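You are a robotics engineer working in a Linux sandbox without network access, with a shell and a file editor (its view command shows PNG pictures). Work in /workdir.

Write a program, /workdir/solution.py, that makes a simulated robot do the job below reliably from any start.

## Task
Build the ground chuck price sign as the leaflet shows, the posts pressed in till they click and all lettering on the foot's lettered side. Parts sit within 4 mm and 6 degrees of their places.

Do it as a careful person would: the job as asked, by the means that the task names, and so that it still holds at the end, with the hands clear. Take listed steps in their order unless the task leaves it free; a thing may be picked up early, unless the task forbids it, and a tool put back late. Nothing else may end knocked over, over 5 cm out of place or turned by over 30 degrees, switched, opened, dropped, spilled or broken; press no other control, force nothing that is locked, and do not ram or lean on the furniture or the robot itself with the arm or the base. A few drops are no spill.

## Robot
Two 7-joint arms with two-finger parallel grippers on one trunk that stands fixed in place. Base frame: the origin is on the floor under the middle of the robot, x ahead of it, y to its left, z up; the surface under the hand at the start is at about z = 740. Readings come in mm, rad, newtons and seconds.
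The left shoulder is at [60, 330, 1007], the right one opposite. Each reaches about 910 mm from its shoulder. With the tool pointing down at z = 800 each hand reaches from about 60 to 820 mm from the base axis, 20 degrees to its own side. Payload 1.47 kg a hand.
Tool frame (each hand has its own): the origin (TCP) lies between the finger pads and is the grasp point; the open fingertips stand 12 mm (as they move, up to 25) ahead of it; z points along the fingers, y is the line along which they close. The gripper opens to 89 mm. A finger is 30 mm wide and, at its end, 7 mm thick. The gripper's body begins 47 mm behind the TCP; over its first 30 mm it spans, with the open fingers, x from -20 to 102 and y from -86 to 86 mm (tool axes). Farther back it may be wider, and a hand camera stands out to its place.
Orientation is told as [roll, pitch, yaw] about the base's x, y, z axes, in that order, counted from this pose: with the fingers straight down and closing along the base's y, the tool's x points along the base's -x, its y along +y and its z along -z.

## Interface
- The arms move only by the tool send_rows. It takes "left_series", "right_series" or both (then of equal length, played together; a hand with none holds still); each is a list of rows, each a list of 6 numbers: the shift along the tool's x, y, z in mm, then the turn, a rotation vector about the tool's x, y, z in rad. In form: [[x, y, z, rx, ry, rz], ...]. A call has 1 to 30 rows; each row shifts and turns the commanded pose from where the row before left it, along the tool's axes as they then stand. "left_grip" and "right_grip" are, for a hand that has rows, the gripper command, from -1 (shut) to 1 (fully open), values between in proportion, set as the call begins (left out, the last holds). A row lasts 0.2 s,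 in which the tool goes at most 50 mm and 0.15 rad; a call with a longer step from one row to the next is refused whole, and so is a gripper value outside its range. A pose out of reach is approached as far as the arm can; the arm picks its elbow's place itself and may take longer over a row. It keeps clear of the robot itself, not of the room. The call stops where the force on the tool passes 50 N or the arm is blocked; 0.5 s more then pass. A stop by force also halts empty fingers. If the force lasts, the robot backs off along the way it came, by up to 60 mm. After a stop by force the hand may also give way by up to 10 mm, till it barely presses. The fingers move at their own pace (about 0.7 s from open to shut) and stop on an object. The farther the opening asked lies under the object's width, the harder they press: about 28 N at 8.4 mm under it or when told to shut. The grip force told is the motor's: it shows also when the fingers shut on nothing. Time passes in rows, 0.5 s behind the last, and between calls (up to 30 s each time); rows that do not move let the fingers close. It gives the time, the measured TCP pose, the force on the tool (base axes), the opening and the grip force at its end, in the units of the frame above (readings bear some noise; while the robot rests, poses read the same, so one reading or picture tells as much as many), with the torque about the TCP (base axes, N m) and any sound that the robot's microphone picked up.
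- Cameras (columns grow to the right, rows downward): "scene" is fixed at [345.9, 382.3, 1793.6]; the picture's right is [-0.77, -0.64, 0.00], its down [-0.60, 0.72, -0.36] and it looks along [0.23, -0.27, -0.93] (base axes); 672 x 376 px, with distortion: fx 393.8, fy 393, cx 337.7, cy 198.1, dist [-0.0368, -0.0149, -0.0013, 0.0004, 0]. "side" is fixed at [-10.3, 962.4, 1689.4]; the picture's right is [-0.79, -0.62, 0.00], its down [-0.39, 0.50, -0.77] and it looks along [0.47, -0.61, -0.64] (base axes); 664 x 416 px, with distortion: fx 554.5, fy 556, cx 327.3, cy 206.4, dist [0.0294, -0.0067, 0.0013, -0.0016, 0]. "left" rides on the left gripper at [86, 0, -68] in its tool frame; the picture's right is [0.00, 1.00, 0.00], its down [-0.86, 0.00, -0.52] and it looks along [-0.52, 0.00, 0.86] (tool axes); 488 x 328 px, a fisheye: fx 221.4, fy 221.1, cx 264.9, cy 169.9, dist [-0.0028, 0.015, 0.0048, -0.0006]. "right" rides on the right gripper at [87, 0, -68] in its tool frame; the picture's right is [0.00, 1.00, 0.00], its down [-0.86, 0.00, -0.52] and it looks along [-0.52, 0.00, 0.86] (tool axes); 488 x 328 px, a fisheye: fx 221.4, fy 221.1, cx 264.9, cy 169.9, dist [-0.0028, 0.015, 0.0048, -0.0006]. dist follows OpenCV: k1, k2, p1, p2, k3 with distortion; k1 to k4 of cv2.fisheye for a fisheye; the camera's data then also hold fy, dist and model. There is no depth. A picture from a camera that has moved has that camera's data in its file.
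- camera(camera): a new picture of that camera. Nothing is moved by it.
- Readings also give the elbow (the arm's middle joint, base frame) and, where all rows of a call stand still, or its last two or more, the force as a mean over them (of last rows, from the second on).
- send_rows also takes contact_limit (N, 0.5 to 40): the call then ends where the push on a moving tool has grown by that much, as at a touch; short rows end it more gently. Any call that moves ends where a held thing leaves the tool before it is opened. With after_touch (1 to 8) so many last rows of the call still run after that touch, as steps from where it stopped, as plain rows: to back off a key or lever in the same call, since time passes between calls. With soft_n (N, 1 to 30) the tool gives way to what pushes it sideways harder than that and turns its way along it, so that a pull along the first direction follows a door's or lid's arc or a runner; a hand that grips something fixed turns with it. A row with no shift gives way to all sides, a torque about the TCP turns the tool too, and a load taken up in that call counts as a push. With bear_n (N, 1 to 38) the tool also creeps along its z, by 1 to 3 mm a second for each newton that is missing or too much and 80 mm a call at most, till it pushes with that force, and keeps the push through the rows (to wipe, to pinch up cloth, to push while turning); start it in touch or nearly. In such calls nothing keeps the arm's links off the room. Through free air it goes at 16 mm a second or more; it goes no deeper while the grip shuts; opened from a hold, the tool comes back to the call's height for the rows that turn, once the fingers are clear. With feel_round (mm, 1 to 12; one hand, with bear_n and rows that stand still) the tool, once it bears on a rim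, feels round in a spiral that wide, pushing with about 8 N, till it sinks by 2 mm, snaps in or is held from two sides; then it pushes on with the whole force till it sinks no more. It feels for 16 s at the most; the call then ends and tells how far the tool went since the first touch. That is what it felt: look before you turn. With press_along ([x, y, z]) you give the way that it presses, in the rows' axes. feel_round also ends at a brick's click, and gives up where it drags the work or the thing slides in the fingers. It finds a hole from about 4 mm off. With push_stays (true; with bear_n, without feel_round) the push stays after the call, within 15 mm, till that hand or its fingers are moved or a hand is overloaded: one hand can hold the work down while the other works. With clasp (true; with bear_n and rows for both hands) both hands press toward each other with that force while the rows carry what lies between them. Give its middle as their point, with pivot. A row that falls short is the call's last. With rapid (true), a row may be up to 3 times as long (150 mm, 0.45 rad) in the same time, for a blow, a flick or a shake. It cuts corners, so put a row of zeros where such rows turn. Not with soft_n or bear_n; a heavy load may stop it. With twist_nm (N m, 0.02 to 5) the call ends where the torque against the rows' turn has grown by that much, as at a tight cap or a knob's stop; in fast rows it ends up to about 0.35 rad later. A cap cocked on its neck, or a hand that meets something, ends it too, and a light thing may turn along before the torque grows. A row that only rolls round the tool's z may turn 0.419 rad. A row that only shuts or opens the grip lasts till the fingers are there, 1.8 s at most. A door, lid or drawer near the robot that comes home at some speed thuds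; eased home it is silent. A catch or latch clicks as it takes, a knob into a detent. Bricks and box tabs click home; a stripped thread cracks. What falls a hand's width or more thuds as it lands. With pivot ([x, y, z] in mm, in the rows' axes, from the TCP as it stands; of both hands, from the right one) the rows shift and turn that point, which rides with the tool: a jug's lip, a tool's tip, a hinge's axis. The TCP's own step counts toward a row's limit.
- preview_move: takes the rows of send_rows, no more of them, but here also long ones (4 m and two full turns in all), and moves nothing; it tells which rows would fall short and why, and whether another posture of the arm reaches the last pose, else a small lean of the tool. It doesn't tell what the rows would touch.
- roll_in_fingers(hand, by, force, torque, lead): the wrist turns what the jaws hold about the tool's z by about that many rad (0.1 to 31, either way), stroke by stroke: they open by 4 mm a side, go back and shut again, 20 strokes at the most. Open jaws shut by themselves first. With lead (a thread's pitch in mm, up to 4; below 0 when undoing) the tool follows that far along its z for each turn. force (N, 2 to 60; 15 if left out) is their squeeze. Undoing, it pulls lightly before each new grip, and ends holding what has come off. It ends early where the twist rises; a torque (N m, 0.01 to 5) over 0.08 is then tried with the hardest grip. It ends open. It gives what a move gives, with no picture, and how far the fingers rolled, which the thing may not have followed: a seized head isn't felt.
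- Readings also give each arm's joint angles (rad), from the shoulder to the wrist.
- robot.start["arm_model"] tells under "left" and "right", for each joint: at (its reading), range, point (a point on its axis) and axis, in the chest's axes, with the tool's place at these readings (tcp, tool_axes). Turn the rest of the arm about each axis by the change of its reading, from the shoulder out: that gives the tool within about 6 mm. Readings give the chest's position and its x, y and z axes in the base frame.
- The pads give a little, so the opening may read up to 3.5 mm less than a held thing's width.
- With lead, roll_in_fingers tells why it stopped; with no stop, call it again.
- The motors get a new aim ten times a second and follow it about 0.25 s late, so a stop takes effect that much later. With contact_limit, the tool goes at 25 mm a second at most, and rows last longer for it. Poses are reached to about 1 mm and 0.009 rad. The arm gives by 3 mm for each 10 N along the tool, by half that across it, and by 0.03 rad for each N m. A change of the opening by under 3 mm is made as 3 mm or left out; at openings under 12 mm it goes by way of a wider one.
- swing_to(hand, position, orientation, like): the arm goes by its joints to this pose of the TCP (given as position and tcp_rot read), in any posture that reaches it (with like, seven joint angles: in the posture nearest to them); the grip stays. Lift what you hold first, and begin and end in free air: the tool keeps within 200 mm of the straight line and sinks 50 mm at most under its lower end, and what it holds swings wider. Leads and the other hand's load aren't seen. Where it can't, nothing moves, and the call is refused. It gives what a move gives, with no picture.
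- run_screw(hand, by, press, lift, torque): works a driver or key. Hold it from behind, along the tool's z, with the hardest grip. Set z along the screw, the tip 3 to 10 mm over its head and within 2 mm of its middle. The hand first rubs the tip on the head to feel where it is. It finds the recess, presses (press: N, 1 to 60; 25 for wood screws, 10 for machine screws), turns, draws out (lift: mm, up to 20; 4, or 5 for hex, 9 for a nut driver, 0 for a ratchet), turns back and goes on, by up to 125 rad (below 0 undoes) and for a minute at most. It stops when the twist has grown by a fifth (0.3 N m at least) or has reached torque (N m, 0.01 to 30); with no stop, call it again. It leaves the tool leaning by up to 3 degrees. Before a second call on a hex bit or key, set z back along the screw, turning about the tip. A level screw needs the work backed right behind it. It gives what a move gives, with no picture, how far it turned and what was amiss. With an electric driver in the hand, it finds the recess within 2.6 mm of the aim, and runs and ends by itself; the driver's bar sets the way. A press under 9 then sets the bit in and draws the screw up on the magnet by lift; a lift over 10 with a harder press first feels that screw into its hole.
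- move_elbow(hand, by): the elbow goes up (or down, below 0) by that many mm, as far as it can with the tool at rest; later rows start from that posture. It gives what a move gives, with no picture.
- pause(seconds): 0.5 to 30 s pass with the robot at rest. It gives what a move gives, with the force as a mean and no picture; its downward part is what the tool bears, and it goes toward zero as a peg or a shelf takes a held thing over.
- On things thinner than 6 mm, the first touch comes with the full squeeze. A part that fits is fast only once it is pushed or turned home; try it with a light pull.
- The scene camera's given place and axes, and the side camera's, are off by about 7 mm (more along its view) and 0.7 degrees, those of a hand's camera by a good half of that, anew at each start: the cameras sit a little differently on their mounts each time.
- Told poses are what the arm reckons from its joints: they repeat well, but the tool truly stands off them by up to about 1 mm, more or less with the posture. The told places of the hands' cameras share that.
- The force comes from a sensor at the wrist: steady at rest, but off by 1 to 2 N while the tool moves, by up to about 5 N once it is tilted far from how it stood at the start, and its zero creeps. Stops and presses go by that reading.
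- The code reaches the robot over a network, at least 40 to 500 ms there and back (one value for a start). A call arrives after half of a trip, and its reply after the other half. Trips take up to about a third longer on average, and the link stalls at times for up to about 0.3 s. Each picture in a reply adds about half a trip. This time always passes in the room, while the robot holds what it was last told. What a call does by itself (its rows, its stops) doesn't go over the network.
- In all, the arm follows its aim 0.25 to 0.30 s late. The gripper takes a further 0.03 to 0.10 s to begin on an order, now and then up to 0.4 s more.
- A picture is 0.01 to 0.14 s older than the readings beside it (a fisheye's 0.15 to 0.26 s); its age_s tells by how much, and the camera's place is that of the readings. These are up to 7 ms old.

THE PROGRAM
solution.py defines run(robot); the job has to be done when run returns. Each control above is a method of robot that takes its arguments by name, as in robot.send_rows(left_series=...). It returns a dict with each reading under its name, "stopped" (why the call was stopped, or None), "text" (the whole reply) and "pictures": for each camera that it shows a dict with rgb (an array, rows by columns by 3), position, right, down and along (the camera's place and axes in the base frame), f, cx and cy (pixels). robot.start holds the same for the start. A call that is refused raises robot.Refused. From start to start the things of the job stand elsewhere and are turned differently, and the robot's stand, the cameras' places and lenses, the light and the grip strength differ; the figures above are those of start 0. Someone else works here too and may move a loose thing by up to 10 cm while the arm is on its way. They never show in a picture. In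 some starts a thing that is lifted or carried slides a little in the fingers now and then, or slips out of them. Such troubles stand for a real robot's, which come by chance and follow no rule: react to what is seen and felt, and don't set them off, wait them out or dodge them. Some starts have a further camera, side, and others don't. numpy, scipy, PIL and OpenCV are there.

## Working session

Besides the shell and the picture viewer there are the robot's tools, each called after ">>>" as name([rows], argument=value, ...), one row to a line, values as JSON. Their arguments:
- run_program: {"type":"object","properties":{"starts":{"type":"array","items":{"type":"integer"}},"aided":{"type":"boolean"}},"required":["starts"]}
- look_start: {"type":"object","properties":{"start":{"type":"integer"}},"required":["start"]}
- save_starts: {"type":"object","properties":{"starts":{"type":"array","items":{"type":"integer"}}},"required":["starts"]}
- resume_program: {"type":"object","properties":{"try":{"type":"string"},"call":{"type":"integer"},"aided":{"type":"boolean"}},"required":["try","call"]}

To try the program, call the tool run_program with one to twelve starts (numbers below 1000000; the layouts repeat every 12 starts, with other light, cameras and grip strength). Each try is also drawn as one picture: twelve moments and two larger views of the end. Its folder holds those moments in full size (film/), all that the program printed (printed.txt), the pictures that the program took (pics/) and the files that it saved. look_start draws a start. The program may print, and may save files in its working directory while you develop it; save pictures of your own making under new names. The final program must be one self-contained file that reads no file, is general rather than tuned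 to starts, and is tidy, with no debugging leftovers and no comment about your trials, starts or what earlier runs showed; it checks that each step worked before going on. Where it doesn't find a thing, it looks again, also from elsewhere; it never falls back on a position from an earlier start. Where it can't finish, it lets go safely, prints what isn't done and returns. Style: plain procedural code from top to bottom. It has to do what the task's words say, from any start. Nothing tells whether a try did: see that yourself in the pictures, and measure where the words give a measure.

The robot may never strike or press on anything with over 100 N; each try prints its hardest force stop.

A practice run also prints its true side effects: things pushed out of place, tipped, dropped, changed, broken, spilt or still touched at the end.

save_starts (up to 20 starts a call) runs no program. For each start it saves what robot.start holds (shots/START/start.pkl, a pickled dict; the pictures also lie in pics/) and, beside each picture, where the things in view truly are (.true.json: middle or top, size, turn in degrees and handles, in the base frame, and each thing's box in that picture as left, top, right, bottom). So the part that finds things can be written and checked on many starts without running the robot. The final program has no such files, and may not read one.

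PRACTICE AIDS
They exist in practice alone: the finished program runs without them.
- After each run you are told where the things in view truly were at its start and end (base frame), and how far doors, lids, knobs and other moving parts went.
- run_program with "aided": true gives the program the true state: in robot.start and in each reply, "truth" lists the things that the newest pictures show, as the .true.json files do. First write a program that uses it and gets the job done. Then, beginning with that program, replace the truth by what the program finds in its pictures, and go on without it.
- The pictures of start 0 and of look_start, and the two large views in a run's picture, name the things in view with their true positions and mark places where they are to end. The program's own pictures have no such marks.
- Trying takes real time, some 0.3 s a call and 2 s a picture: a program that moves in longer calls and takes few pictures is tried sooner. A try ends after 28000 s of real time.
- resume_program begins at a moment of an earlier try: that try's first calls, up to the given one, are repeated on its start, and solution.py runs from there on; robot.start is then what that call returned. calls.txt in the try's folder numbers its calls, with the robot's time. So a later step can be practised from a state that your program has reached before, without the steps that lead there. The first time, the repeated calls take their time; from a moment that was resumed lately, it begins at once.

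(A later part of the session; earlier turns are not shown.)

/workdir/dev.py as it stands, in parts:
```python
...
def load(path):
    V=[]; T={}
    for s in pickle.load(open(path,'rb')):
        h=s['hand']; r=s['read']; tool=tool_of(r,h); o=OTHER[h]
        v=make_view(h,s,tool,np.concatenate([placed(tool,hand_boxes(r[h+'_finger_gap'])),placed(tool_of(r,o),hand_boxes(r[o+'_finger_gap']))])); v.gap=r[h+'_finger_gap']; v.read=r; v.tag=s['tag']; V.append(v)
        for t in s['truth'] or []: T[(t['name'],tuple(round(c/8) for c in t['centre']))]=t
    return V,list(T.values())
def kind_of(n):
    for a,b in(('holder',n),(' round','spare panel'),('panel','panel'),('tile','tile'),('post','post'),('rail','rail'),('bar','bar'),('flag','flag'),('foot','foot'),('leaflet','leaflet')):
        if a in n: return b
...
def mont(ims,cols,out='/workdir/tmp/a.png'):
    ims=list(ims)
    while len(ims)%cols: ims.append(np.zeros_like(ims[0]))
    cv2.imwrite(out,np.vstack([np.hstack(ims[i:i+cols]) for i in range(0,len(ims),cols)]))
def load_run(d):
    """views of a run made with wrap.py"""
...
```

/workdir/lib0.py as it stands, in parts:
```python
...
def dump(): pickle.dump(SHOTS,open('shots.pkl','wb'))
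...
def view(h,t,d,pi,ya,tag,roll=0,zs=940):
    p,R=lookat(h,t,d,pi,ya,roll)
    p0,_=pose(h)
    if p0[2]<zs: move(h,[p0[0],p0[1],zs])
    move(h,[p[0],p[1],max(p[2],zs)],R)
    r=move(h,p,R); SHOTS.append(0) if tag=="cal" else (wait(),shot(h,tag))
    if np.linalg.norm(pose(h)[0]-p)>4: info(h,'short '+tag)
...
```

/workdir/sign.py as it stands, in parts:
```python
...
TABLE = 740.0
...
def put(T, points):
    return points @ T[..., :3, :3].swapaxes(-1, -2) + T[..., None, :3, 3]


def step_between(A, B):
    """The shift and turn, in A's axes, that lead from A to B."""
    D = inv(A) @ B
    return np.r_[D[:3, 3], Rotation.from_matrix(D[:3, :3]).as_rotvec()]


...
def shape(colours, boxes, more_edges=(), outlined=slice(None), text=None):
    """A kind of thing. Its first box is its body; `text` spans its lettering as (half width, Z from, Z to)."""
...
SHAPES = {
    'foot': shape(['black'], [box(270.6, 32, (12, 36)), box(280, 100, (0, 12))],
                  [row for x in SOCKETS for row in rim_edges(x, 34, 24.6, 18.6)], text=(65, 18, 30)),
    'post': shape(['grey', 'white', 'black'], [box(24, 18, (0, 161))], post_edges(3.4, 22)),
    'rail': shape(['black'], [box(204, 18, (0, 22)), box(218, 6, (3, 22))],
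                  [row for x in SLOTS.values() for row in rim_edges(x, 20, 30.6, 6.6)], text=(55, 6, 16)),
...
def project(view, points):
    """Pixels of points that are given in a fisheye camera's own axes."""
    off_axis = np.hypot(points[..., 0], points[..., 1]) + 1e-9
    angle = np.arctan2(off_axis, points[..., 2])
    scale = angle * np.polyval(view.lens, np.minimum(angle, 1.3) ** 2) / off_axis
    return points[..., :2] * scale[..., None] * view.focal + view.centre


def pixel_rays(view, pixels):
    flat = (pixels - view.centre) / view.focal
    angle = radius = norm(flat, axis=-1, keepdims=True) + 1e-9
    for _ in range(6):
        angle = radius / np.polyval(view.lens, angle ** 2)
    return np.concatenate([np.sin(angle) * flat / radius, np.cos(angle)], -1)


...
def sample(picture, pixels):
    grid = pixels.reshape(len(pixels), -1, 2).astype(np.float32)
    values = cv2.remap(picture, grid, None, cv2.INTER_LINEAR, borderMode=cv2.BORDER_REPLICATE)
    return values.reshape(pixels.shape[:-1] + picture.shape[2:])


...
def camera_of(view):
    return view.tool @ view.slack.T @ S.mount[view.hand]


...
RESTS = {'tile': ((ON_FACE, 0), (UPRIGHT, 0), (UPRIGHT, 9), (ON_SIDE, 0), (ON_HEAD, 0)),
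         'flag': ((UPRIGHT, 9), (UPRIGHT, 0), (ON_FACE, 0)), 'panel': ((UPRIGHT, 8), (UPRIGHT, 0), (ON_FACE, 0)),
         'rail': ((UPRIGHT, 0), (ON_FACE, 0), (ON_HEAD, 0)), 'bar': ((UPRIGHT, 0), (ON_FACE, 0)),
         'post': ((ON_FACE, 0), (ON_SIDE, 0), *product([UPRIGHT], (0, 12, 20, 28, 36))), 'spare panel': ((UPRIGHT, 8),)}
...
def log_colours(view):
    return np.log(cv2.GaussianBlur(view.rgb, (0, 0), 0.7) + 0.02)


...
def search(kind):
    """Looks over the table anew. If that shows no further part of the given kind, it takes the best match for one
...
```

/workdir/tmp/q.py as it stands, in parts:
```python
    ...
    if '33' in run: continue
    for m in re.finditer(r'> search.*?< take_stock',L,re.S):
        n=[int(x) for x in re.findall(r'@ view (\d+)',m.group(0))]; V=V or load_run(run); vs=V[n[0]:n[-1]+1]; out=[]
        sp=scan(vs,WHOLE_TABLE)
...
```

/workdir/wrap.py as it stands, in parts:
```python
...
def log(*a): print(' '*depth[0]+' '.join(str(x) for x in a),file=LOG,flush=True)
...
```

```bash
cd /workdir && cat src/c_camera.py; cat dev.py
```

```text
# ---------------------------------------------------------------- hand cameras and fitting shapes to their pictures

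SIGHT = unit(np.array([-0.517, 0, 0.856]))
MOUNT = axes_pose([86.5, 0, -67.6], Y, np.cross(SIGHT, Y), SIGHT)


def project(view, points):
    """Pixels of points that are given in a fisheye camera's own axes."""
    off_axis = np.hypot(points[..., 0], points[..., 1]) + 1e-9
    angle = np.arctan2(off_axis, points[..., 2])
    scale = angle * np.polyval(view.lens, np.minimum(angle, 1.3) ** 2) / off_axis
    return points[..., :2] * scale[..., None] * view.focal + view.centre


def pixel_rays(view, pixels):
    flat = (pixels - view.centre) / view.focal
    angle = radius = norm(flat, axis=-1, keepdims=True) + 1e-9
    for _ in range(6):
        angle = radius / np.polyval(view.lens, angle ** 2)
    return np.concatenate([np.sin(angle) * flat / radius, np.cos(angle)], -1)


def in_picture(view, pixels):
    height, width = view.rgb.shape[:2]
    u, v = pixels[..., 0], pixels[..., 1]
    return (u > 5) & (u < width - 6) & (v > 5) & (v < height - 24) & (norm(pixels - view.centre, axis=-1) < 238)


def sample(picture, pixels):
    grid = pixels.reshape(len(pixels), -1, 2).astype(np.float32)
    values = cv2.remap(picture, grid, None, cv2.INTER_LINEAR, borderMode=cv2.BORDER_REPLICATE)
    return values.reshape(pixels.shape[:-1] + picture.shape[2:])


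def make_view(hand, picture, tool, robot_boxes):
    """A picture with all that is needed to measure in it. `slack` takes up the error of the told tool pose."""
    rgb = picture['rgb'].astype(np.float32) / 255
    return Record(hand=hand, rgb=rgb, light=rgb ** 2, tool=tool, slack=Record(T=np.eye(4)), robot=robot_boxes,
                  labels=None, focal=np.array([picture['f'], picture['fy']]), centre=np.array([picture['cx'], picture['cy']]),
                  lens=np.r_[picture['dist'][::-1], 1])


def camera_of(view):
    return view.tool @ view.slack.T @ S.mount[view.hand]


def thing(kind, T):
    return Record(kind=kind, shape=SHAPES[kind], T=T, home=T, sign=None, sided=False, quality=0.0, seen=0.0,
                  tried=[], bumps=0)


def middle_of(item):
    return put(item.T, item.shape.middle)[0]


def boxes_of(things):
    return np.concatenate([np.zeros((0, 5, 4))] + [placed(t.T, t.shape.boxes) for t in things])


def nearest_edges(view, pixels, normals, reach):
    """How far along each normal the picture's nearest strong edge lies, and its contrast."""
    steps = np.arange(-reach - 3, reach + 3.01, 0.5)
    across = np.arange(-2, 3)[:, None, None] * (normals[:, ::-1] * [1, -1])[:, None, None]
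    profile = sample(view.light, pixels[:, None, None] + steps[:, None] * normals[:, None, None] + across).mean(1)
    slope, contrast = (norm(ndimage.gaussian_filter1d(p, 1.5, axis=1, order=1), axis=-1)
                       for p in (profile, 295 * np.sqrt(profile)))
    peak = (slope[:, 1:-1] >= slope[:, :-2]) & (slope[:, 1:-1] > slope[:, 2:]) & (abs(steps[1:-1]) <= reach)
    k = (np.sqrt(contrast[:, 1:-1]) * peak * np.exp(-0.5 * (steps[1:-1] / reach) ** 2)).argmax(1) + 1
    n = np.arange(len(pixels))
    before, at, after = slope[n, k - 1], slope[n, k], slope[n, k + 1]
    offset = steps[k] + np.clip(0.25 * (before - after) / np.minimum(before - 2 * at + after, -1e-6), -0.5, 0.5)
    return offset, contrast[n, k] * peak.any(1)


def visible_edges(view, item, screens):
    """The edge points of a thing that should show in a view: place, direction, and the span of a face beside
    the edge that is too narrow in the picture for its two edges to be told apart."""
    camera, edges = camera_of(view), item.shape.edges
    edges = edges[in_picture(view, project(view, put(inv(camera) @ item.T, edges[:, :3])))]
    points, along, face_a, face_b, (width_a, width_b, is_rim) = *np.split(edges[:, :12], 4, 1), edges[:, 12:].T
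    to_eye = (inv(item.T) @ camera)[:3, 3] - points
    lengthwise, front_a, front_b = ((unit(to_eye) * v).sum(1) for v in (along, face_a, face_b))
    least = 4.5 * norm(to_eye, axis=1) / view.focal[0]
    narrow_a, narrow_b = ((f > 0) & (f * w < least) for f, w in ((front_a, width_a), (front_b, width_b)))
    outline = (front_a > 0) != (front_b > 0)
    crease = (front_a > 0) & (front_b > 0) & ~narrow_a & ~narrow_b
    shown = np.where(is_rim, front_a > 0.45, outline | crease) & (abs(lengthwise) < 0.95)
    span = -(narrow_a * width_a)[:, None] * face_b - (narrow_b * width_b)[:, None] * face_a
    probes = put(item.T, points + np.where(is_rim[:, None], 2.4 * face_a, 0.4 * (face_a + face_b)))[shown]
    eye = camera[:3, 3]
    hidden = blocked(eye, probes, boxes_of([item])) | blocked(eye, probes, screens, 0.3)
    hidden |= blocked(eye, probes, view.robot, 2.0)
    return np.c_[points, along, span * (1 - is_rim[:, None])][shown][~hidden]


def edge_terms(view, to_camera, edges, reach):
    """Offsets between drawn and seen edges, their weights, and how they change as the points move in camera axes."""
    points, R = put(to_camera, edges[:, :3]), to_camera[:3, :3]
    pixels = project(view, points)
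    slopes = np.stack([project(view, points + 0.01 * axis) - pixels for axis in (X, Y, Z)], -1) / 0.01
    tangent = np.einsum('nij,nj->ni', slopes, edges[:, 3:6] @ R.T)
    normals = unit(tangent[:, ::-1] * [1, -1])
    pull = np.einsum('ni,nij->nj', normals, slopes)
    span = (pull @ R * edges[:, 6:9]).sum(1)
    offset, contrast = nearest_edges(view, pixels, normals, reach + 1)
    offset -= np.clip(offset, np.minimum(span, 0), np.maximum(span, 0))
    worth = np.minimum(1, 0.8 * norm(tangent, axis=1))
    strength = worth * np.clip(contrast / 8, 0, 1) ** 2
    return Record(offset=offset, points=points, pixels=pixels, pull=pull, worth=worth, match=strength * np.exp(-offset ** 2),
                  weight=2 * strength / (1 + (4 * offset / reach) ** 2) / (1 + span ** 2 / 2))


def motion_rows(T, terms):
    """How the offsets change as the frame whose pose in camera axes is T shifts and turns along its own axes."""
    pull = terms.pull @ T[:3, :3]
    return np.c_[pull, np.cross(put(inv(T), terms.points), pull)]


def screens_near(item, eyes, others):
    """Those boxes of other things that may stand between a thing and one of the eyes."""
    boxes = boxes_of([t for t in others if t is not item])
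    middle = np.broadcast_to(middle_of(item), (len(eyes), 3))
    sights = rods(middle, np.reshape(eyes, (-1, 3)), norm(item.shape.size) / 2)
    return boxes[clearance(boxes[:, None], sights) < 10] if len(boxes) else boxes


def fit(views, groups, others=(), reaches=(6, 4, 3, 2, 2), slack=(0, 0)):
    """Moves groups of things until their edges lie on the edges in the views, and notes how well each then fits.

    A group is (things, doubt): its things move as one, about the middle of the first, and `doubt` gives how far
    it may be off along and about that thing's axes. The views' poses may shift and turn by `slack`.
    """
    items = [t for things, _ in groups for t in things]
    eyes = [camera_of(v)[:3, 3] for v in views]
    screens = {id(t): screens_near(t, eyes, [o for o in others if all(o is not i for i in items)]) for t in items}
    slacks = {id(v.slack): v.slack for v in views}
    doubts = [d for _, d in groups] + [np.repeat(slack, 3) + 1e-5] * len(slacks)
    stiffness = 1 / np.concatenate(doubts).astype(float) ** 2
    moved = np.zeros(len(stiffness))
    for reach in reaches:
        H, g = np.diag(stiffness), -stiffness * moved
        for k, (things, _) in enumerate(groups):
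            pivot = things[0].T @ pose(things[0].shape.middle)
            for item in things:
                around = np.concatenate([screens[id(item)], boxes_of([t for t in items if t is not item])])
                found = expected = 0.0
                for view in views:
                    n = len(groups) + list(slacks).index(id(view.slack))
                    edges, from_base = visible_edges(view, item, around), inv(camera_of(view))
                    if len(edges) < 3:
                        continue
                    terms = edge_terms(view, from_base @ item.T, edges, reach)
                    J = np.c_[motion_rows(from_base @ pivot, terms), -motion_rows(inv(S.mount[view.hand]), terms)]
                    index = np.r_[6 * k:6 * k + 6, 6 * n:6 * n + 6]
                    H[np.ix_(index, index)] += J.T @ (J * terms.weight[:, None])
                    g[index] += J.T @ (terms.weight * terms.offset)
                    found, expected = found + terms.match.sum(), expected + terms.worth.sum()
                item.quality, item.seen = found / (expected + 3), expected
        change = np.linalg.solve(H, g)
        moved += change
        for (things, _), d in zip(groups, change.reshape(-1, 6)):
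            pivot = things[0].T @ pose(things[0].shape.middle)
            for item in things:
                item.T = pivot @ pose(d[:3], d[3:]) @ inv(pivot) @ item.T
        for give, d in zip(slacks.values(), change.reshape(-1, 6)[len(groups):]):
            give.T = give.T @ pose(d[:3], d[3:])


def finger_outline(gap):
    """Points and directions along the outline of the fingers, as their own camera sees it."""
    g, t = gap / 2, tip(gap) - 1.4
    lines = [([-14.8, g, t - 32], [-14.8, g, t - 3]), ([-11, g, t], [11, g, t]), ([14.8, g + 2.5, t], [14.8, g + 4.5, t]),
             ([15.3, g + 7.3, t - 10], [15.3, g + 7.3, t - 2]), ([15.3, g + 11.6, t - 25], [15.3, g + 11.6, t - 17])]
    lines = np.concatenate([np.array(lines) * [1, side, 1] for side in (-1, 1)])
    return np.array([np.r_[p, unit(b - a), 0, 0, 0] for a, b in lines
                     for p in np.linspace(a, b, max(2, int(norm(b - a) / 2.5)))])


def find_mount(views, gap):
    """Where a camera truly sits on its hand, from the outline of the fingers in several of its views."""
    blend = Record(**{**vars(views[0]), 'light': np.mean([v.light for v in views], 0)})
    outline, stiffness, results = finger_outline(gap), 1 / np.repeat([5, 0.004], 3) ** 2, []
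    for guess in product((-9, -3, 3, 9), repeat=3):
        mount = MOUNT @ pose(guess)
        for reach in (8, 6, 4, 3, 2, 2):
            terms = edge_terms(blend, inv(mount), outline, reach)
            J = -motion_rows(np.eye(4), terms)
            d = np.linalg.solve(np.diag(stiffness) + J.T @ (J * terms.weight[:, None]),
                                J.T @ (terms.weight * terms.offset) - stiffness * step_between(MOUNT, mount))
            mount = mount @ pose(d[:3], d[3:])
        results.append((terms.weight.mean(), mount))
    return max(results, key=lambda r: r[0])[1]
import sys; sys.path.insert(0,'/workdir')
import pickle, numpy as np, cv2, sign
from sign import *
np.set_printoptions(suppress=True,linewidth=200,precision=2)
def tool_of(r,h):
    T=pose(r[h+'_position']); T[:3,:3]=Rotation.from_euler('xyz',r[h+'_tcp_rot']).as_matrix()@POINTING_DOWN[:3,:3]; return T
def load(path):
    V=[]; T={}
    for s in pickle.load(open(path,'rb')):
        h=s['hand']; r=s['read']; tool=tool_of(r,h); o=OTHER[h]
        v=make_view(h,s,tool,np.concatenate([placed(tool,hand_boxes(r[h+'_finger_gap'])),placed(tool_of(r,o),hand_boxes(r[o+'_finger_gap']))])); v.gap=r[h+'_finger_gap']; v.read=r; v.tag=s['tag']; V.append(v)
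        for t in s['truth'] or []: T[(t['name'],tuple(round(c/8) for c in t['centre']))]=t
    return V,list(T.values())
def kind_of(n):
    for a,b in(('holder',n),(' round','spare panel'),('panel','panel'),('tile','tile'),('post','post'),('rail','rail'),('bar','bar'),('flag','flag'),('foot','foot'),('leaflet','leaflet')):
        if a in n: return b
def true_thing(t):
    k=kind_of(t['name'])
    if k not in SHAPES: return None
    T=pose(t['centre'],np.radians(t['yaw'])*Z)@pose(turn=np.radians(t['tilt'])*X)@pose(-SHAPES[k].middle)
    b=thing(k,T); b.name=t['name']; return b
def overlay(v,things,sc=2,crop=None,gam=.7):
    im=cv2.resize((255*v.rgb[:,:,::-1]**gam).astype(np.uint8),None,fx=sc,fy=sc,interpolation=cv2.INTER_CUBIC)
    for t in things:
        e=visible_edges(v,t,boxes_of([o for o in things if o is not t]))
        if len(e)<1: continue
        tm=edge_terms(v,inv(camera_of(v))@t.T,e,2)
        for p,w in zip(tm.pixels,tm.match/tm.worth): cv2.circle(im,tuple(int(round(x*16)) for x in (p+.5)*sc-.5),11,(0,255,0) if w>.4 else (255,0,255),-1,cv2.LINE_AA,4)
    return np.ascontiguousarray(im[::-1,::-1])
def mont(ims,cols,out='/workdir/tmp/a.png'):
    ims=list(ims)
    while len(ims)%cols: ims.append(np.zeros_like(ims[0]))
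    cv2.imwrite(out,np.vstack([np.hstack(ims[i:i+cols]) for i in range(0,len(ims),cols)]))
def load_run(d):
    """views of a run made with wrap.py"""
    d=d if '/' in d else __import__('glob').glob(f'/workdir/runs/{d}*')[0]
    sh=pickle.load(open(d+'/views.pkl','rb')); st=pickle.load(open(d+'/start.pkl','rb'))
    class R: start=st
    begin(R)
    class L:
        c={}
        def __len__(s): return len(sh)
        def __getitem__(o,n):
            if isinstance(n,slice): return [o[k] for k in range(len(sh))[n]]
            if n not in o.c:
                s=sh[n]; v=make_view(s['hand'],s['picture'],s['tool'],s['robot']); v.s=s; v.n=n; o.c[n]=v
                if len(o.c)>80: o.c.pop(next(iter(o.c)))
            return o.c[n]
    V=L()
    S.mount=dict(sh[-1]['mount']); S.table_colour=dict(sh[-1]['colour'])
    return V
def restore(v):
    s=v.s; S.now=s['now']; S.things=[]; S.sign=[]
    for k,T,sg,sd,built,q in s['things']:
        t=thing(k,T); t.sign=sg; t.sided=sd; t.quality=q; t.home=T; S.things.append(t)
        if built: S.sign.append(t)
    S.foot=of_kind('foot')[0] if S.things else None; S.held=dict.fromkeys(HANDS)
    for h,(k,g,w) in s['held'].items():
        S.held[h]=Record(item=min(loose(k),key=lambda t:norm(t.T-tool_now(h)@inv(g))),grip=g,width=w)
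def truths(v): return [b for b in map(true_thing,v.s['truth'] or []) if b]
```

```bash
cd /workdir && cat > tmp/ch1.py <<'E'
import sys
from dev import *
V=load_run(sys.argv[1]); first=int(sys.argv[2])
def changed(view, old):
    h,w=view.rgb.shape[:2]
    pixels=np.mgrid[:w,:h].T.astype(float)
    cam=camera_of(view)
    rays=pixel_rays(view,pixels)@cam[:3,:3].T
    far=cam[:3,3]+rays*np.minimum(900,(cam[2,3]-TABLE)/np.maximum(-rays[...,2:],1e-3))
    then=sample(log_colours(old),project(old,put(inv(camera_of(old)),far.reshape(-1,3))).reshape(h,w,2))
    now=log_colours(view)
    k=np.ones((3,3),np.uint8)
    d=np.maximum(now-cv2.dilate(then,k),cv2.erode(then,k)-now).clip(0).max(-1)
    return d
ims=[]
for n in map(int,sys.argv[3:]):
    v=V[first+n]; o=V[n]
    print(n,v.hand,o.hand,step_between(camera_of(o),camera_of(v)))
    d=changed(v,o)
    ims+=[(255*v.rgb[::-1,::-1,::-1]).astype(np.uint8),np.repeat((np.clip(d[::-1,::-1]/0.5,0,1)*255).astype(np.uint8)[...,None],3,2)]
mont(ims,4)
E
grep -n "@ view" runs/020_start58/log.txt | awk -F: '$1>345 && $1<480' | cut -c1-50 | tr '\n' ';'; echo; grep -n "INJECT" runs/020_start5[578]/log.txt | cut -c1-80; for s in 55 58; do awk '/INJECT/{p=1} p&&/@ view/{print $3,$4; n++} n>8{exit}' runs/020_start$s/log.txt | tr '\n' ';'; echo; done
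```

```text
358: @ view 58 left call 300;359: @ view 59 right call 301;374: @ view 60 right call 313;376: @ view 61 right call 316;394: @ view 62 left call 325;396: @ view 63 left call 328;401: @ view 64 left call 334;403: @ view 65 left call 337;408: @ view 66 left call 343;410: @ view 67 left call 346;412: @ view 68 left call 349;417: @ view 69 left call 355;422: @ view 70 right call 361;424: @ view 71 right call 364;429: @ view 72 right call 370;431: @ view 73 right call 373;436: @ view 74 right call 379;438: @ view 75 right call 382;440: @ view 76 right call 385;442: @ view 77 right call 388;453: @ view 78 left call 395;458: @ view 79 left call 401;462: @ view 80 left call 404;467: @ view 81 left call 408;472: @ view 82 left call 412;
runs/020_start55/log.txt:118: INJECT drop post [609.2, 113.0, 951.5]
runs/020_start57/log.txt:191: INJECT drop post [608.0, -101.5, 960.3]
runs/020_start57/log.txt:1021: INJECT drop tile [594.4, 2.8, 863.4]
runs/020_start57/log.txt:1484: INJECT drop tile [606.9, 82.2, 943.4]
runs/020_start57/log.txt:2063: INJECT drop flag [610.2, 13.8, 1030.3]
runs/020_start58/log.txt:351: INJECT drop rail [608.0, 6.7, 977.2]
24 left;25 right;26 left;27 left;28 left;29 left;30 left;31 left;32 left;
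58 left;59 right;60 right;61 right;62 left;63 left;64 left;65 left;66 left;
```

```bash
cd /workdir && ./py tmp/ch1.py 020_start58 62 0 4 5 6 8 13 && cp tmp/a.png tmp/b.png && ./py tmp/ch1.py 020_start55 28 0 1 4 5 13 15
```

```text
0 left left [-0.05 -0.54  0.47 -0.    0.    0.  ]
4 left left [-1.38  0.1  -0.45  0.    0.01 -0.  ]
5 left left [ 0.28  0.11  0.19  0.   -0.   -0.01]
6 left left [-0.04  0.62  0.65 -0.   -0.    0.01]
8 right right [ 0.89 -0.6  -0.23 -0.   -0.    0.  ]
13 right right [-0.67  0.13  0.18  0.   -0.   -0.  ]
0 left left [-2.79 -1.73  0.68 -0.    0.01  0.  ]
1 left left [-2.68 -0.98  0.05 -0.    0.01 -0.  ]
4 left left [ 0.44 -0.34  0.19  0.   -0.   -0.  ]
5 left left [-0.41 -0.04 -0.66  0.    0.    0.  ]
13 right right [ 0.43  0.63 -0.83  0.   -0.   -0.  ]
15 right right [ 0.3   0.31 -0.58 -0.   -0.    0.  ]
```

View /workdir/tmp/b.png

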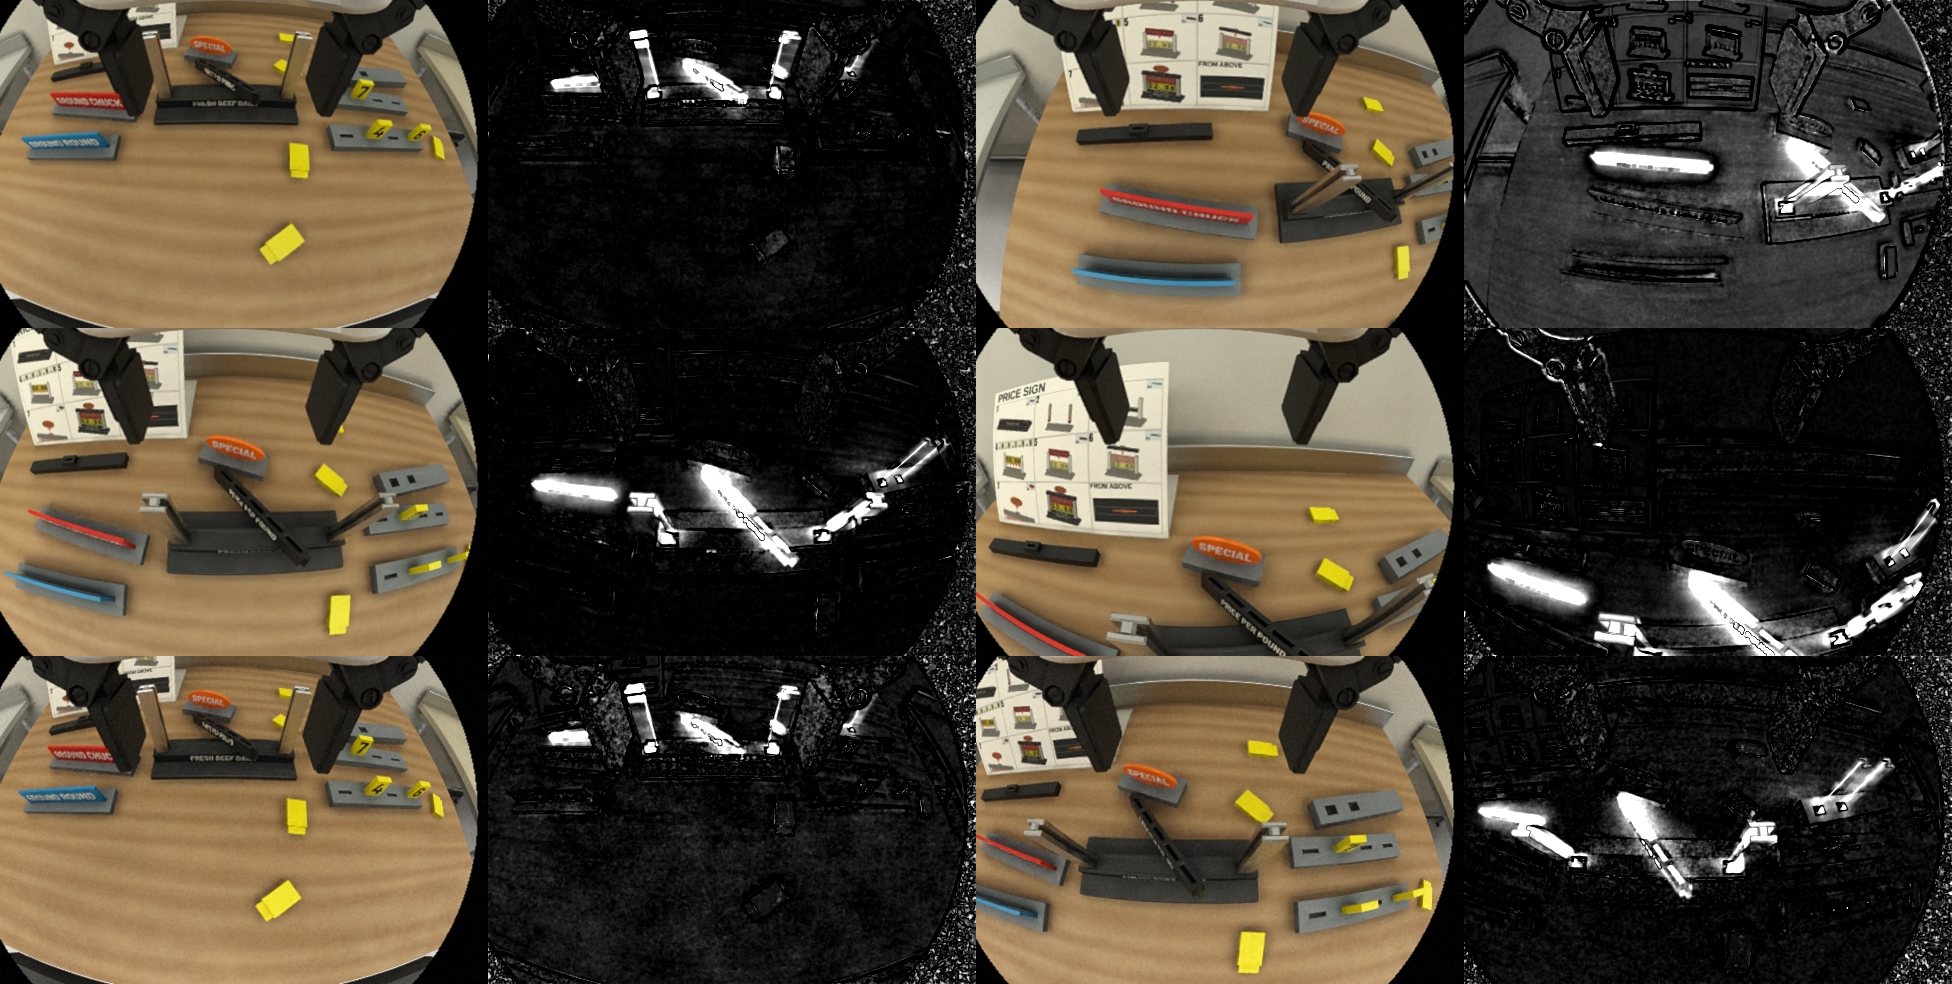

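View /workdir/tmp/a.png

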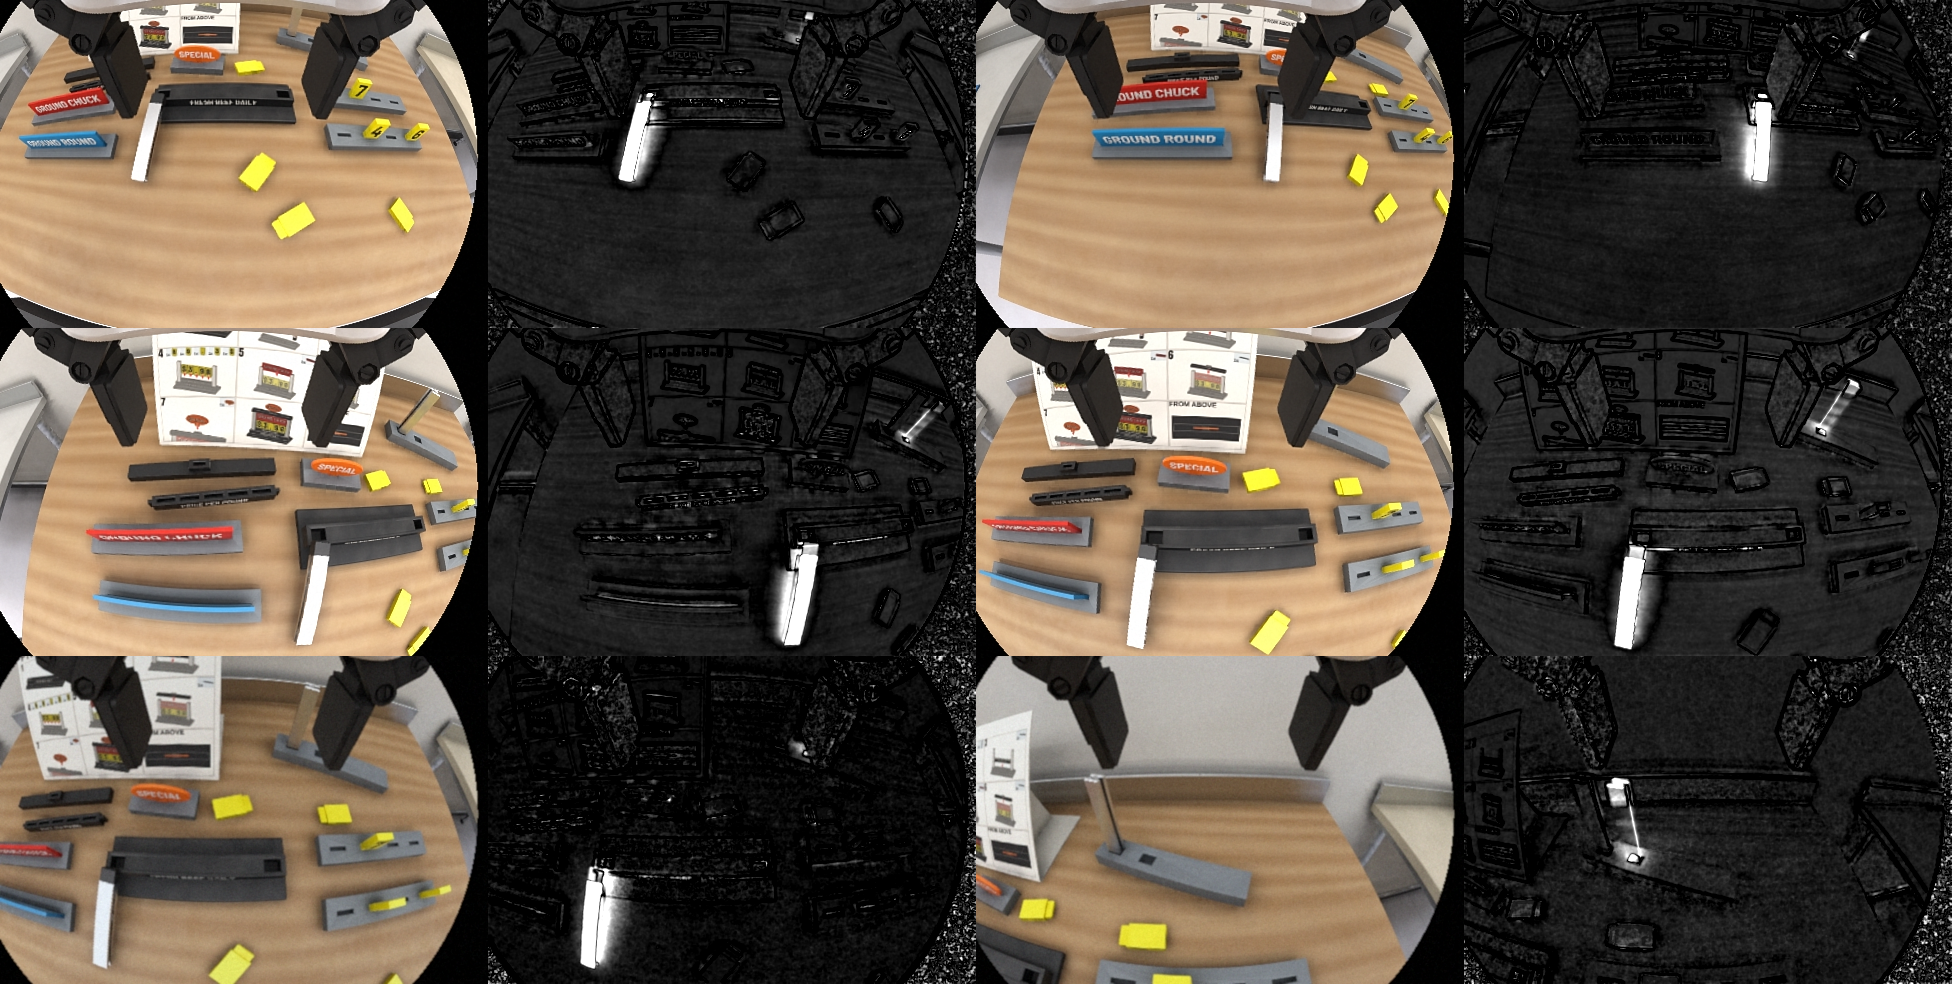

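```bash
cd /workdir && cat wrap.py | head -70; sed -n 1,132p src/a_geometry.py | grep -E "^def |^[A-Z_]+ =" | cut -c1-130; grep -n "def \|SHAPES = \|^    '" src/b_shapes.py | cut -c1-170; df -h . | tail -1; ls runs | tr '\n' ' ' | cut -c1-900
```

```text
"""dev wrapper: logs calls, keeps views and truth"""
import sys, time, pickle, traceback, functools, warnings
warnings.simplefilter('ignore')
sys.path.insert(0,'/workdir')
import numpy as np, sign
from sign import S, HANDS
np.set_printoptions(suppress=True,linewidth=200,precision=1)
LOG=None; SHOTS=[]; depth=[0]; N=[0]; TRUTH={}
def log(*a): print(' '*depth[0]+' '.join(str(x) for x in a),file=LOG,flush=True)
def brief(x):
    if isinstance(x,sign.Record) and hasattr(x,'kind'): return f'<{x.kind} {x.sign or ""} {sign.middle_of(x)} q{x.quality:.2f}>'
    if isinstance(x,(str,int,bool)) or x is None: return str(x)
    if isinstance(x,(float,np.floating)): return f'{x:.2f}'
    if isinstance(x,sign.Record): return '{'+' '.join(f'{k}={brief(v)}' for k,v in vars(x).items() if k in('cost','hand','width','spare'))+'}'
    return '.'
def trace(name):
    f=getattr(sign,name)
    @functools.wraps(f)
    def g(*a,**k):
        log('>',name,*map(brief,a)); depth[0]+=1; t0=time.process_time()
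        try: r=f(*a,**k)
        except sign.Setback as e: depth[0]-=1; log('<',name,'SETBACK',e); raise
        depth[0]-=1; log('<',name,brief(r),*[brief(x) for x in a[:1] if isinstance(x,sign.Record)],f'cpu{time.process_time()-t0:.1f}'); return r
    setattr(sign,name,g)
class Proxy:
    def __init__(s,robot): s.r=robot; s.start=robot.start; s.Refused=robot.Refused
    def __getattr__(s,name):
        def call(**k):
            N[0]+=1
            try: r=getattr(s.r,name)(**k)
            except s.r.Refused as e: log('#',N[0],name,'REFUSED',e); raise
            for t in r.get('truth') or []: TRUTH[t['name'],sum(1 for u in r['truth'][:r['truth'].index(t)] if u['name']==t['name'])]=t
            if name=='camera': s.last=r; return r
            if name!='pause':
                h=k.get('hand') or ('left' if 'left_series' in k else 'right'); extra=''
                if name=='swing_to': extra='dq%.2f'%abs(np.array(r[h+'_joint angles'])-k['like']).max()
                else: extra=f"n{len(k[h+'_series'])} "+' '.join(f'{a}={b}' for a,b in k.items() if a in('contact_limit','bear_n','soft_n'))
                log('#',N[0],name[:5],h[0],np.array(r[h+'_position']),'F',np.array(r[h+'_contact_force']),'gap',r[h+'_finger_gap'],extra,r['stopped'] or '',*[l for l in r['text'].split('\n') if 'heard' in l])
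            return r
        return call
def run(robot,entry=None):
    global LOG
    LOG=open('log.txt','w'); P=Proxy(robot); t0=time.time()
    mk=sign.make_view
    def make_view(hand,picture,tool,boxes):
        v=mk(hand,picture,tool,boxes); v.n=len(SHOTS)
        SHOTS.append(dict(hand=hand,picture={k:x for k,x in picture.items()},tool=tool,robot=boxes,call=N[0],truth=P.last.get('truth'),mount=dict(S.mount),colour=dict(S.table_colour),
            now={k:x for k,x in S.now.items() if k not in('pictures','truth')},things=[(t.kind,t.T.copy(),t.sign,t.sided,any(t is p for p in S.sign),t.quality) for t in S.things],
            held={h:(x.item.kind,x.grip.copy(),x.width) for h,x in S.held.items() if x}))
        log('@ view',v.n,hand,'call',N[0]); return v
    sign.make_view=make_view
    for n in 'first_look take_stock examine settle pick_up plan_pick measure_held measure_sign show hand_over plan_handover lay_down put_in watch check_seat press_home get_clear search drag check_sign'.split():
        if hasattr(sign,n): trace(n)
    import hooks; hooks.install(sys.modules[__name__],P)
    try: (entry or sign.run)(P)
    except BaseException: print("CRASH",traceback.format_exc()[-160:]); log(traceback.format_exc())
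    finally:
        pickle.dump(SHOTS,open('views.pkl','wb')); pickle.dump({k:v for k,v in robot.start.items() if k!='pictures'},open('start.pkl','wb'))
        print(f'calls {N[0]} pics {len(SHOTS)} real {time.time()-t0:.0f} cpu {time.process_time():.0f} built',len(S.sign))
HANDS = ('left', 'right')
OTHER = {'left': 'right', 'right': 'left'}
TABLE = 740.0
OPEN = 88.8
S = Record()  # what the robot knows at present; filled in by begin()
def pose(at=(0, 0, 0), turn=(0, 0, 0)):
def axes_pose(at, x, y, z):
def put(T, points):
def step_between(A, B):
def unit(v):
FACING_AWAY = pose(turn=np.pi * Z)
POINTING_DOWN = pose(turn=np.pi * Y)
def box(x, y, z):
def rods(a, b, radius):
def placed(T, boxes):
def corners(boxes):
def distance_to(points, boxes):
def gaps(a, b):
def clearance(moving, fixed, most=30.0):
def blocked(eye, points, boxes, pad=0.0):
5:def edge_rows(points, along, face_a, face_b, widths, is_rim=False):
9:def spread(half, step=4.0):
14:def box_edges(boxes, outlined):
28:def rim_edges(x, z, width, depth):
37:def post_edges(half_groove, plug):
47:def oval_edges(width, height, middle, thickness):
56:def shape(colours, boxes, more_edges=(), outlined=slice(None), text=None):
67:SHAPES = {
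68:    'foot': shape(['black'], [box(270.6, 32, (12, 36)), box(280, 100, (0, 12))],
70:    'post': shape(['grey', 'white', 'black'], [box(24, 18, (0, 161))], post_edges(3.4, 22)),
71:    'rail': shape(['black'], [box(204, 18, (0, 22)), box(218, 6, (3, 22))],
73:    'tile': shape(['yellow'], [box(36, 12, (12, 64)), box(30, 6, (0, 12))], text=(15, 15, 61)),
74:    'panel': shape(['red'], [box(218, 6, (0, 52))], text=(90, 17, 37)),
75:    'bar': shape(['black'], [box(264, 27, (0, 20)), box(37, 18.6, (20, 30))], rim_edges(0, 28, 20.6, 6.6)),
76:    'flag': shape(['orange'], [box(60, 6, (15.5, 50.5)), box(20, 6, (0, 11)), box(98, 6, (26, 40)), box(16, 6, (11, 55))],
78:    'spare panel': shape(['blue'], [box(218, 6, (0, 52))]),
79:    'tile holder': shape(['grey'], [box(260, 50, (0, 20))]),
80:    'post holder': shape(['grey'], [box(260, 50, (0, 28))]),
81:    'panel holder': shape(['grey'], [box(250, 50, (0, 16))]),
82:    'flag holder': shape(['grey'], [box(120, 50, (0, 20))]),
83:    'leaflet': shape(['white'], [box(420, 193, (0, 4)), *placed(pose(-96 * Y, -0.47 * X), box(420, (0, 2), (0, 297))[None])],
88:    'post': [(box(24, 18, (0, 161)), (0, 1))],
89:    'rail': [(box(204, 18, (0, 22)), (1, 2))],
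90:    'tile': [(box(36, 12, (12, 64)), (0, 1)), (box(26, 12, (0, 64)), (2,))],
91:    'panel': [(box(218, 6, (0, 52)), (1, 2))],
92:    'bar': [(box(264, 27, (0, 20)), (1,)), (box(26, 27, (0, 30)), (2,))],
93:    'flag': [(box(64, 6, (13, 53)), (1,)), (box(20, 6, (0, 55)), (2,))],
101:def tip(gap):
106:def hand_boxes(gap):
/dev/vda        252G  8.0G   74G  10% /
002_start0 004_start0 005_start4 006_start4 007_start12 007_start13 007_start14 007_start15 007_start16 007_start17 007_start18 007_start19 007_start20 007_start21 007_start22 007_start23 008_start0 009_start0 010_start0 011_start0 011_start1 012_start1 012_start2 013_start2 013_start3 013_start4 013_start5 014_start2 014_start3 015_start24 015_start28 015_start29 015_start3 016_start30 016_start31 016_start32 016_start33 016_start34 016_start35 017_start36 017_start37 017_start38 017_start39 017_start40 017_start41 017_start42 017_start43 018_start52 018_start53 019_start37 019_start40 019_start41 019_start44 019_start45 019_start46 019_start47 020_start54 020_start55 020_start56 020_start57 020_start58 020_start59 
```

```bash
cd /workdir && mkdir -p tmp/cases && cat > tmp/mkcases.py <<'E'
"""benchmark cases: first tour + a later tour at the same stations, after a part was lost"""
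import glob,re,sys,os
from dev import *
for d in sorted(sum([glob.glob('runs/'+p+'*') for p in sys.argv[1:]],[])):
    if not os.path.exists(d+'/views.pkl'): continue
    sh=pickle.load(open(d+'/views.pkl','rb')); st=pickle.load(open(d+'/start.pkl','rb'))
    if not sh[0]['truth']: continue
    L=open(d+'/log.txt').read().split('\n'); kind=None; last=None; n1=None; done=[]
    for l in L:
        if m:=re.search(r'@ view (\d+)',l): last=int(m.group(1))
        if m:=re.search(r'SETBACK the (\w+) (slipped|is not|has moved)',l): kind=m.group(1)
        if m:=re.search(r'> (pick_up|examine) <(\w+)',l): kind=m.group(2)
        if '< take_stock' in l:
            if n1 is None: n1=last+1; continue
            if norm(sh[last]['tool']-sh[n1-1]['tool'])>8 or kind not in RESTS: continue
            first=last
            while first>last-n1+1 and min(norm(sh[first-1]['tool']-s['tool']) for s in sh[:n1])<8: first-=1
            tour=sh[first:last+1]
            known=[put(T,SHAPES[k].middle)[0] for k,T,*_ in tour[-1]['things'] if k==kind]
            tr={tuple(np.round(t['centre'])):t for s in tour for t in s['truth'] or [] if kind_of(t['name'])==kind}
            lost=[t for t in tr.values() if all(norm(np.array(t['centre'])-p)>9 for p in known)]
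            key=(kind,[np.round(np.array(t['centre'])/10).tolist() for t in lost])
            if not lost or key in done: continue
            done.append(key); name=f"{d.split('/')[1]}_{last}"
            pickle.dump(dict(kind=kind,old=sh[:n1],new=tour,lost=lost,start=st),open(f'tmp/cases/{name}.pkl','wb'))
            print(name,kind,len(tour),[(np.round(t['centre']).astype(int).tolist(),round(t['tilt'])) for t in lost])
E
./py tmp/mkcases.py 014 015 016 017 019 020 2>&1 | cut -c1-130
```

```text
014_start2_66 rail 16 [([381, -249, 751], 0)]
014_start2_177 bar 16 [([683, 84, 753], 90)]
015_start28_101 post 16 [([715, -312, 829], 0)]
015_start28_185 tile 16 [([450, 203, 746], 90)]
015_start28_208 tile 16 [([391, 7, 746], 90)]
016_start30_40 post 16 [([763, -53, 829], 0)]
016_start30_181 panel 16 [([537, 542, 766], 180)]
016_start31_65 rail 16 [([687, 261, 751], 0)]
016_start31_186 flag 16 [([673, -147, 752], 109)]
016_start31_209 flag 16 [([421, -12, 743], 90)]
016_start32_158 bar 16 [([699, 78, 753], 90)]
016_start32_206 flag 16 [([416, -193, 743], 90)]
016_start33_46 post 16 [([749, -150, 752], 90)]
016_start34_49 post 16 [([535, -108, 759], 96)]
016_start34_81 rail 16 [([723, 296, 751], 0)]
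016_start34_125 tile 16 [([509, 118, 746], 90)]
016_start35_146 panel 16 [([592, 465, 774], 0)]
016_start35_184 flag 16 [([682, 75, 750], 75)]
017_start36_43 post 16 [([694, 102, 841], 0)]
017_start36_87 post 16 [([545, 196, 760], 96)]
017_start37_52 post 16 [([703, -241, 821], 0)]
017_start38_42 post 16 [([541, 272, 749], 90)]
017_start38_81 rail 16 [([678, 473, 751], 0)]
017_start38_203 flag 16 [([743, 101, 777], 0)]
017_start39_156 panel 16 [([682, 331, 743], 90)]
017_start39_181 panel 16 [([309, -160, 743], 90)]
017_start40_64 rail 16 [([776, 282, 749], 90)]
017_start41_36 tile 16 [([476, 164, 746], 90)]
017_start41_82 tile 16 [([514, 97, 746], 90)]
017_start41_116 tile 16 [([202, 209, 746], 90)]
017_start42_143 panel 16 [([601, 533, 773], 28)]
017_start43_152 flag 16 [([722, 59, 777], 0)]
017_start43_172 flag 16 [([687, -142, 743], 90)]
019_start37_43 post 16 [([576, -2, 766], 90)]
019_start37_143 tile 16 [([430, -29, 746], 90)]
019_start37_199 bar 16 [([722, 232, 755], 0)]
019_start40_62 rail 16 [([653, 280, 751], 0)]
019_start41_57 rail 16 [([641, 383, 751], 180)]
019_start41_85 rail 16 [([664, 379, 751], 180)]
019_start41_117 tile 16 [([413, -94, 746], 90)]
019_start41_136 tile 16 [([546, 49, 757], 106)]
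019_start41_239 bar 16 [([456, 53, 755], 0)]
019_start44_50 post 16 [([684, -135, 761], 84)]
019_start45_66 rail 16 [([687, 333, 751], 0)]
019_start46_171 bar 16 [([673, 141, 755], 0)]
019_start47_69 tile 16 [([434, -45, 746], 90)]
020_start54_81 tile 16 [([534, 226, 746], 90)]
020_start54_141 tile 16 [([497, 138, 746], 90), ([562, 93, 760], 90)]
020_start54_168 tile 16 [([452, 272, 746], 90), ([562, 93, 760], 90)]
020_start54_247 panel 16 [([591, 534, 774], 0)]
020_start54_277 bar 16 [([661, 428, 755], 0)]
020_start55_43 post 16 [([518, 130, 767], 103)]
020_start57_51 post 16 [([606, -190, 782], 97)]
020_start57_137 tile 16 [([420, -73, 746], 90)]
020_start57_158 tile 16 [([329, -100, 746], 90), ([420, -73, 746], 90)]
020_start57_181 tile 16 [([315, -14, 746], 90)]
020_start57_206 tile 16 [([668, 13, 757], 111)]
020_start57_270 tile 16 [([609, 55, 816], 90)]
020_start57_360 flag 16 [([612, -17, 954], 40), ([615, -17, 955], 41)]
020_start57_396 flag 16 [([615, -17, 955], 41), ([730, -36, 743], 90)]
020_start58_54 rail 16 [([698, 332, 751], 0)]
020_start58_77 rail 16 [([651, 8, 779], 18)]
020_start59_46 post 16 [([655, 375, 752], 90)]
020_start59_98 tile 16 [([335, 58, 746], 90)]
020_start59_138 tile 16 [([533, 81, 752], 101)]
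020_start59_194 tile 16 [([526, 207, 752], 101)]
```

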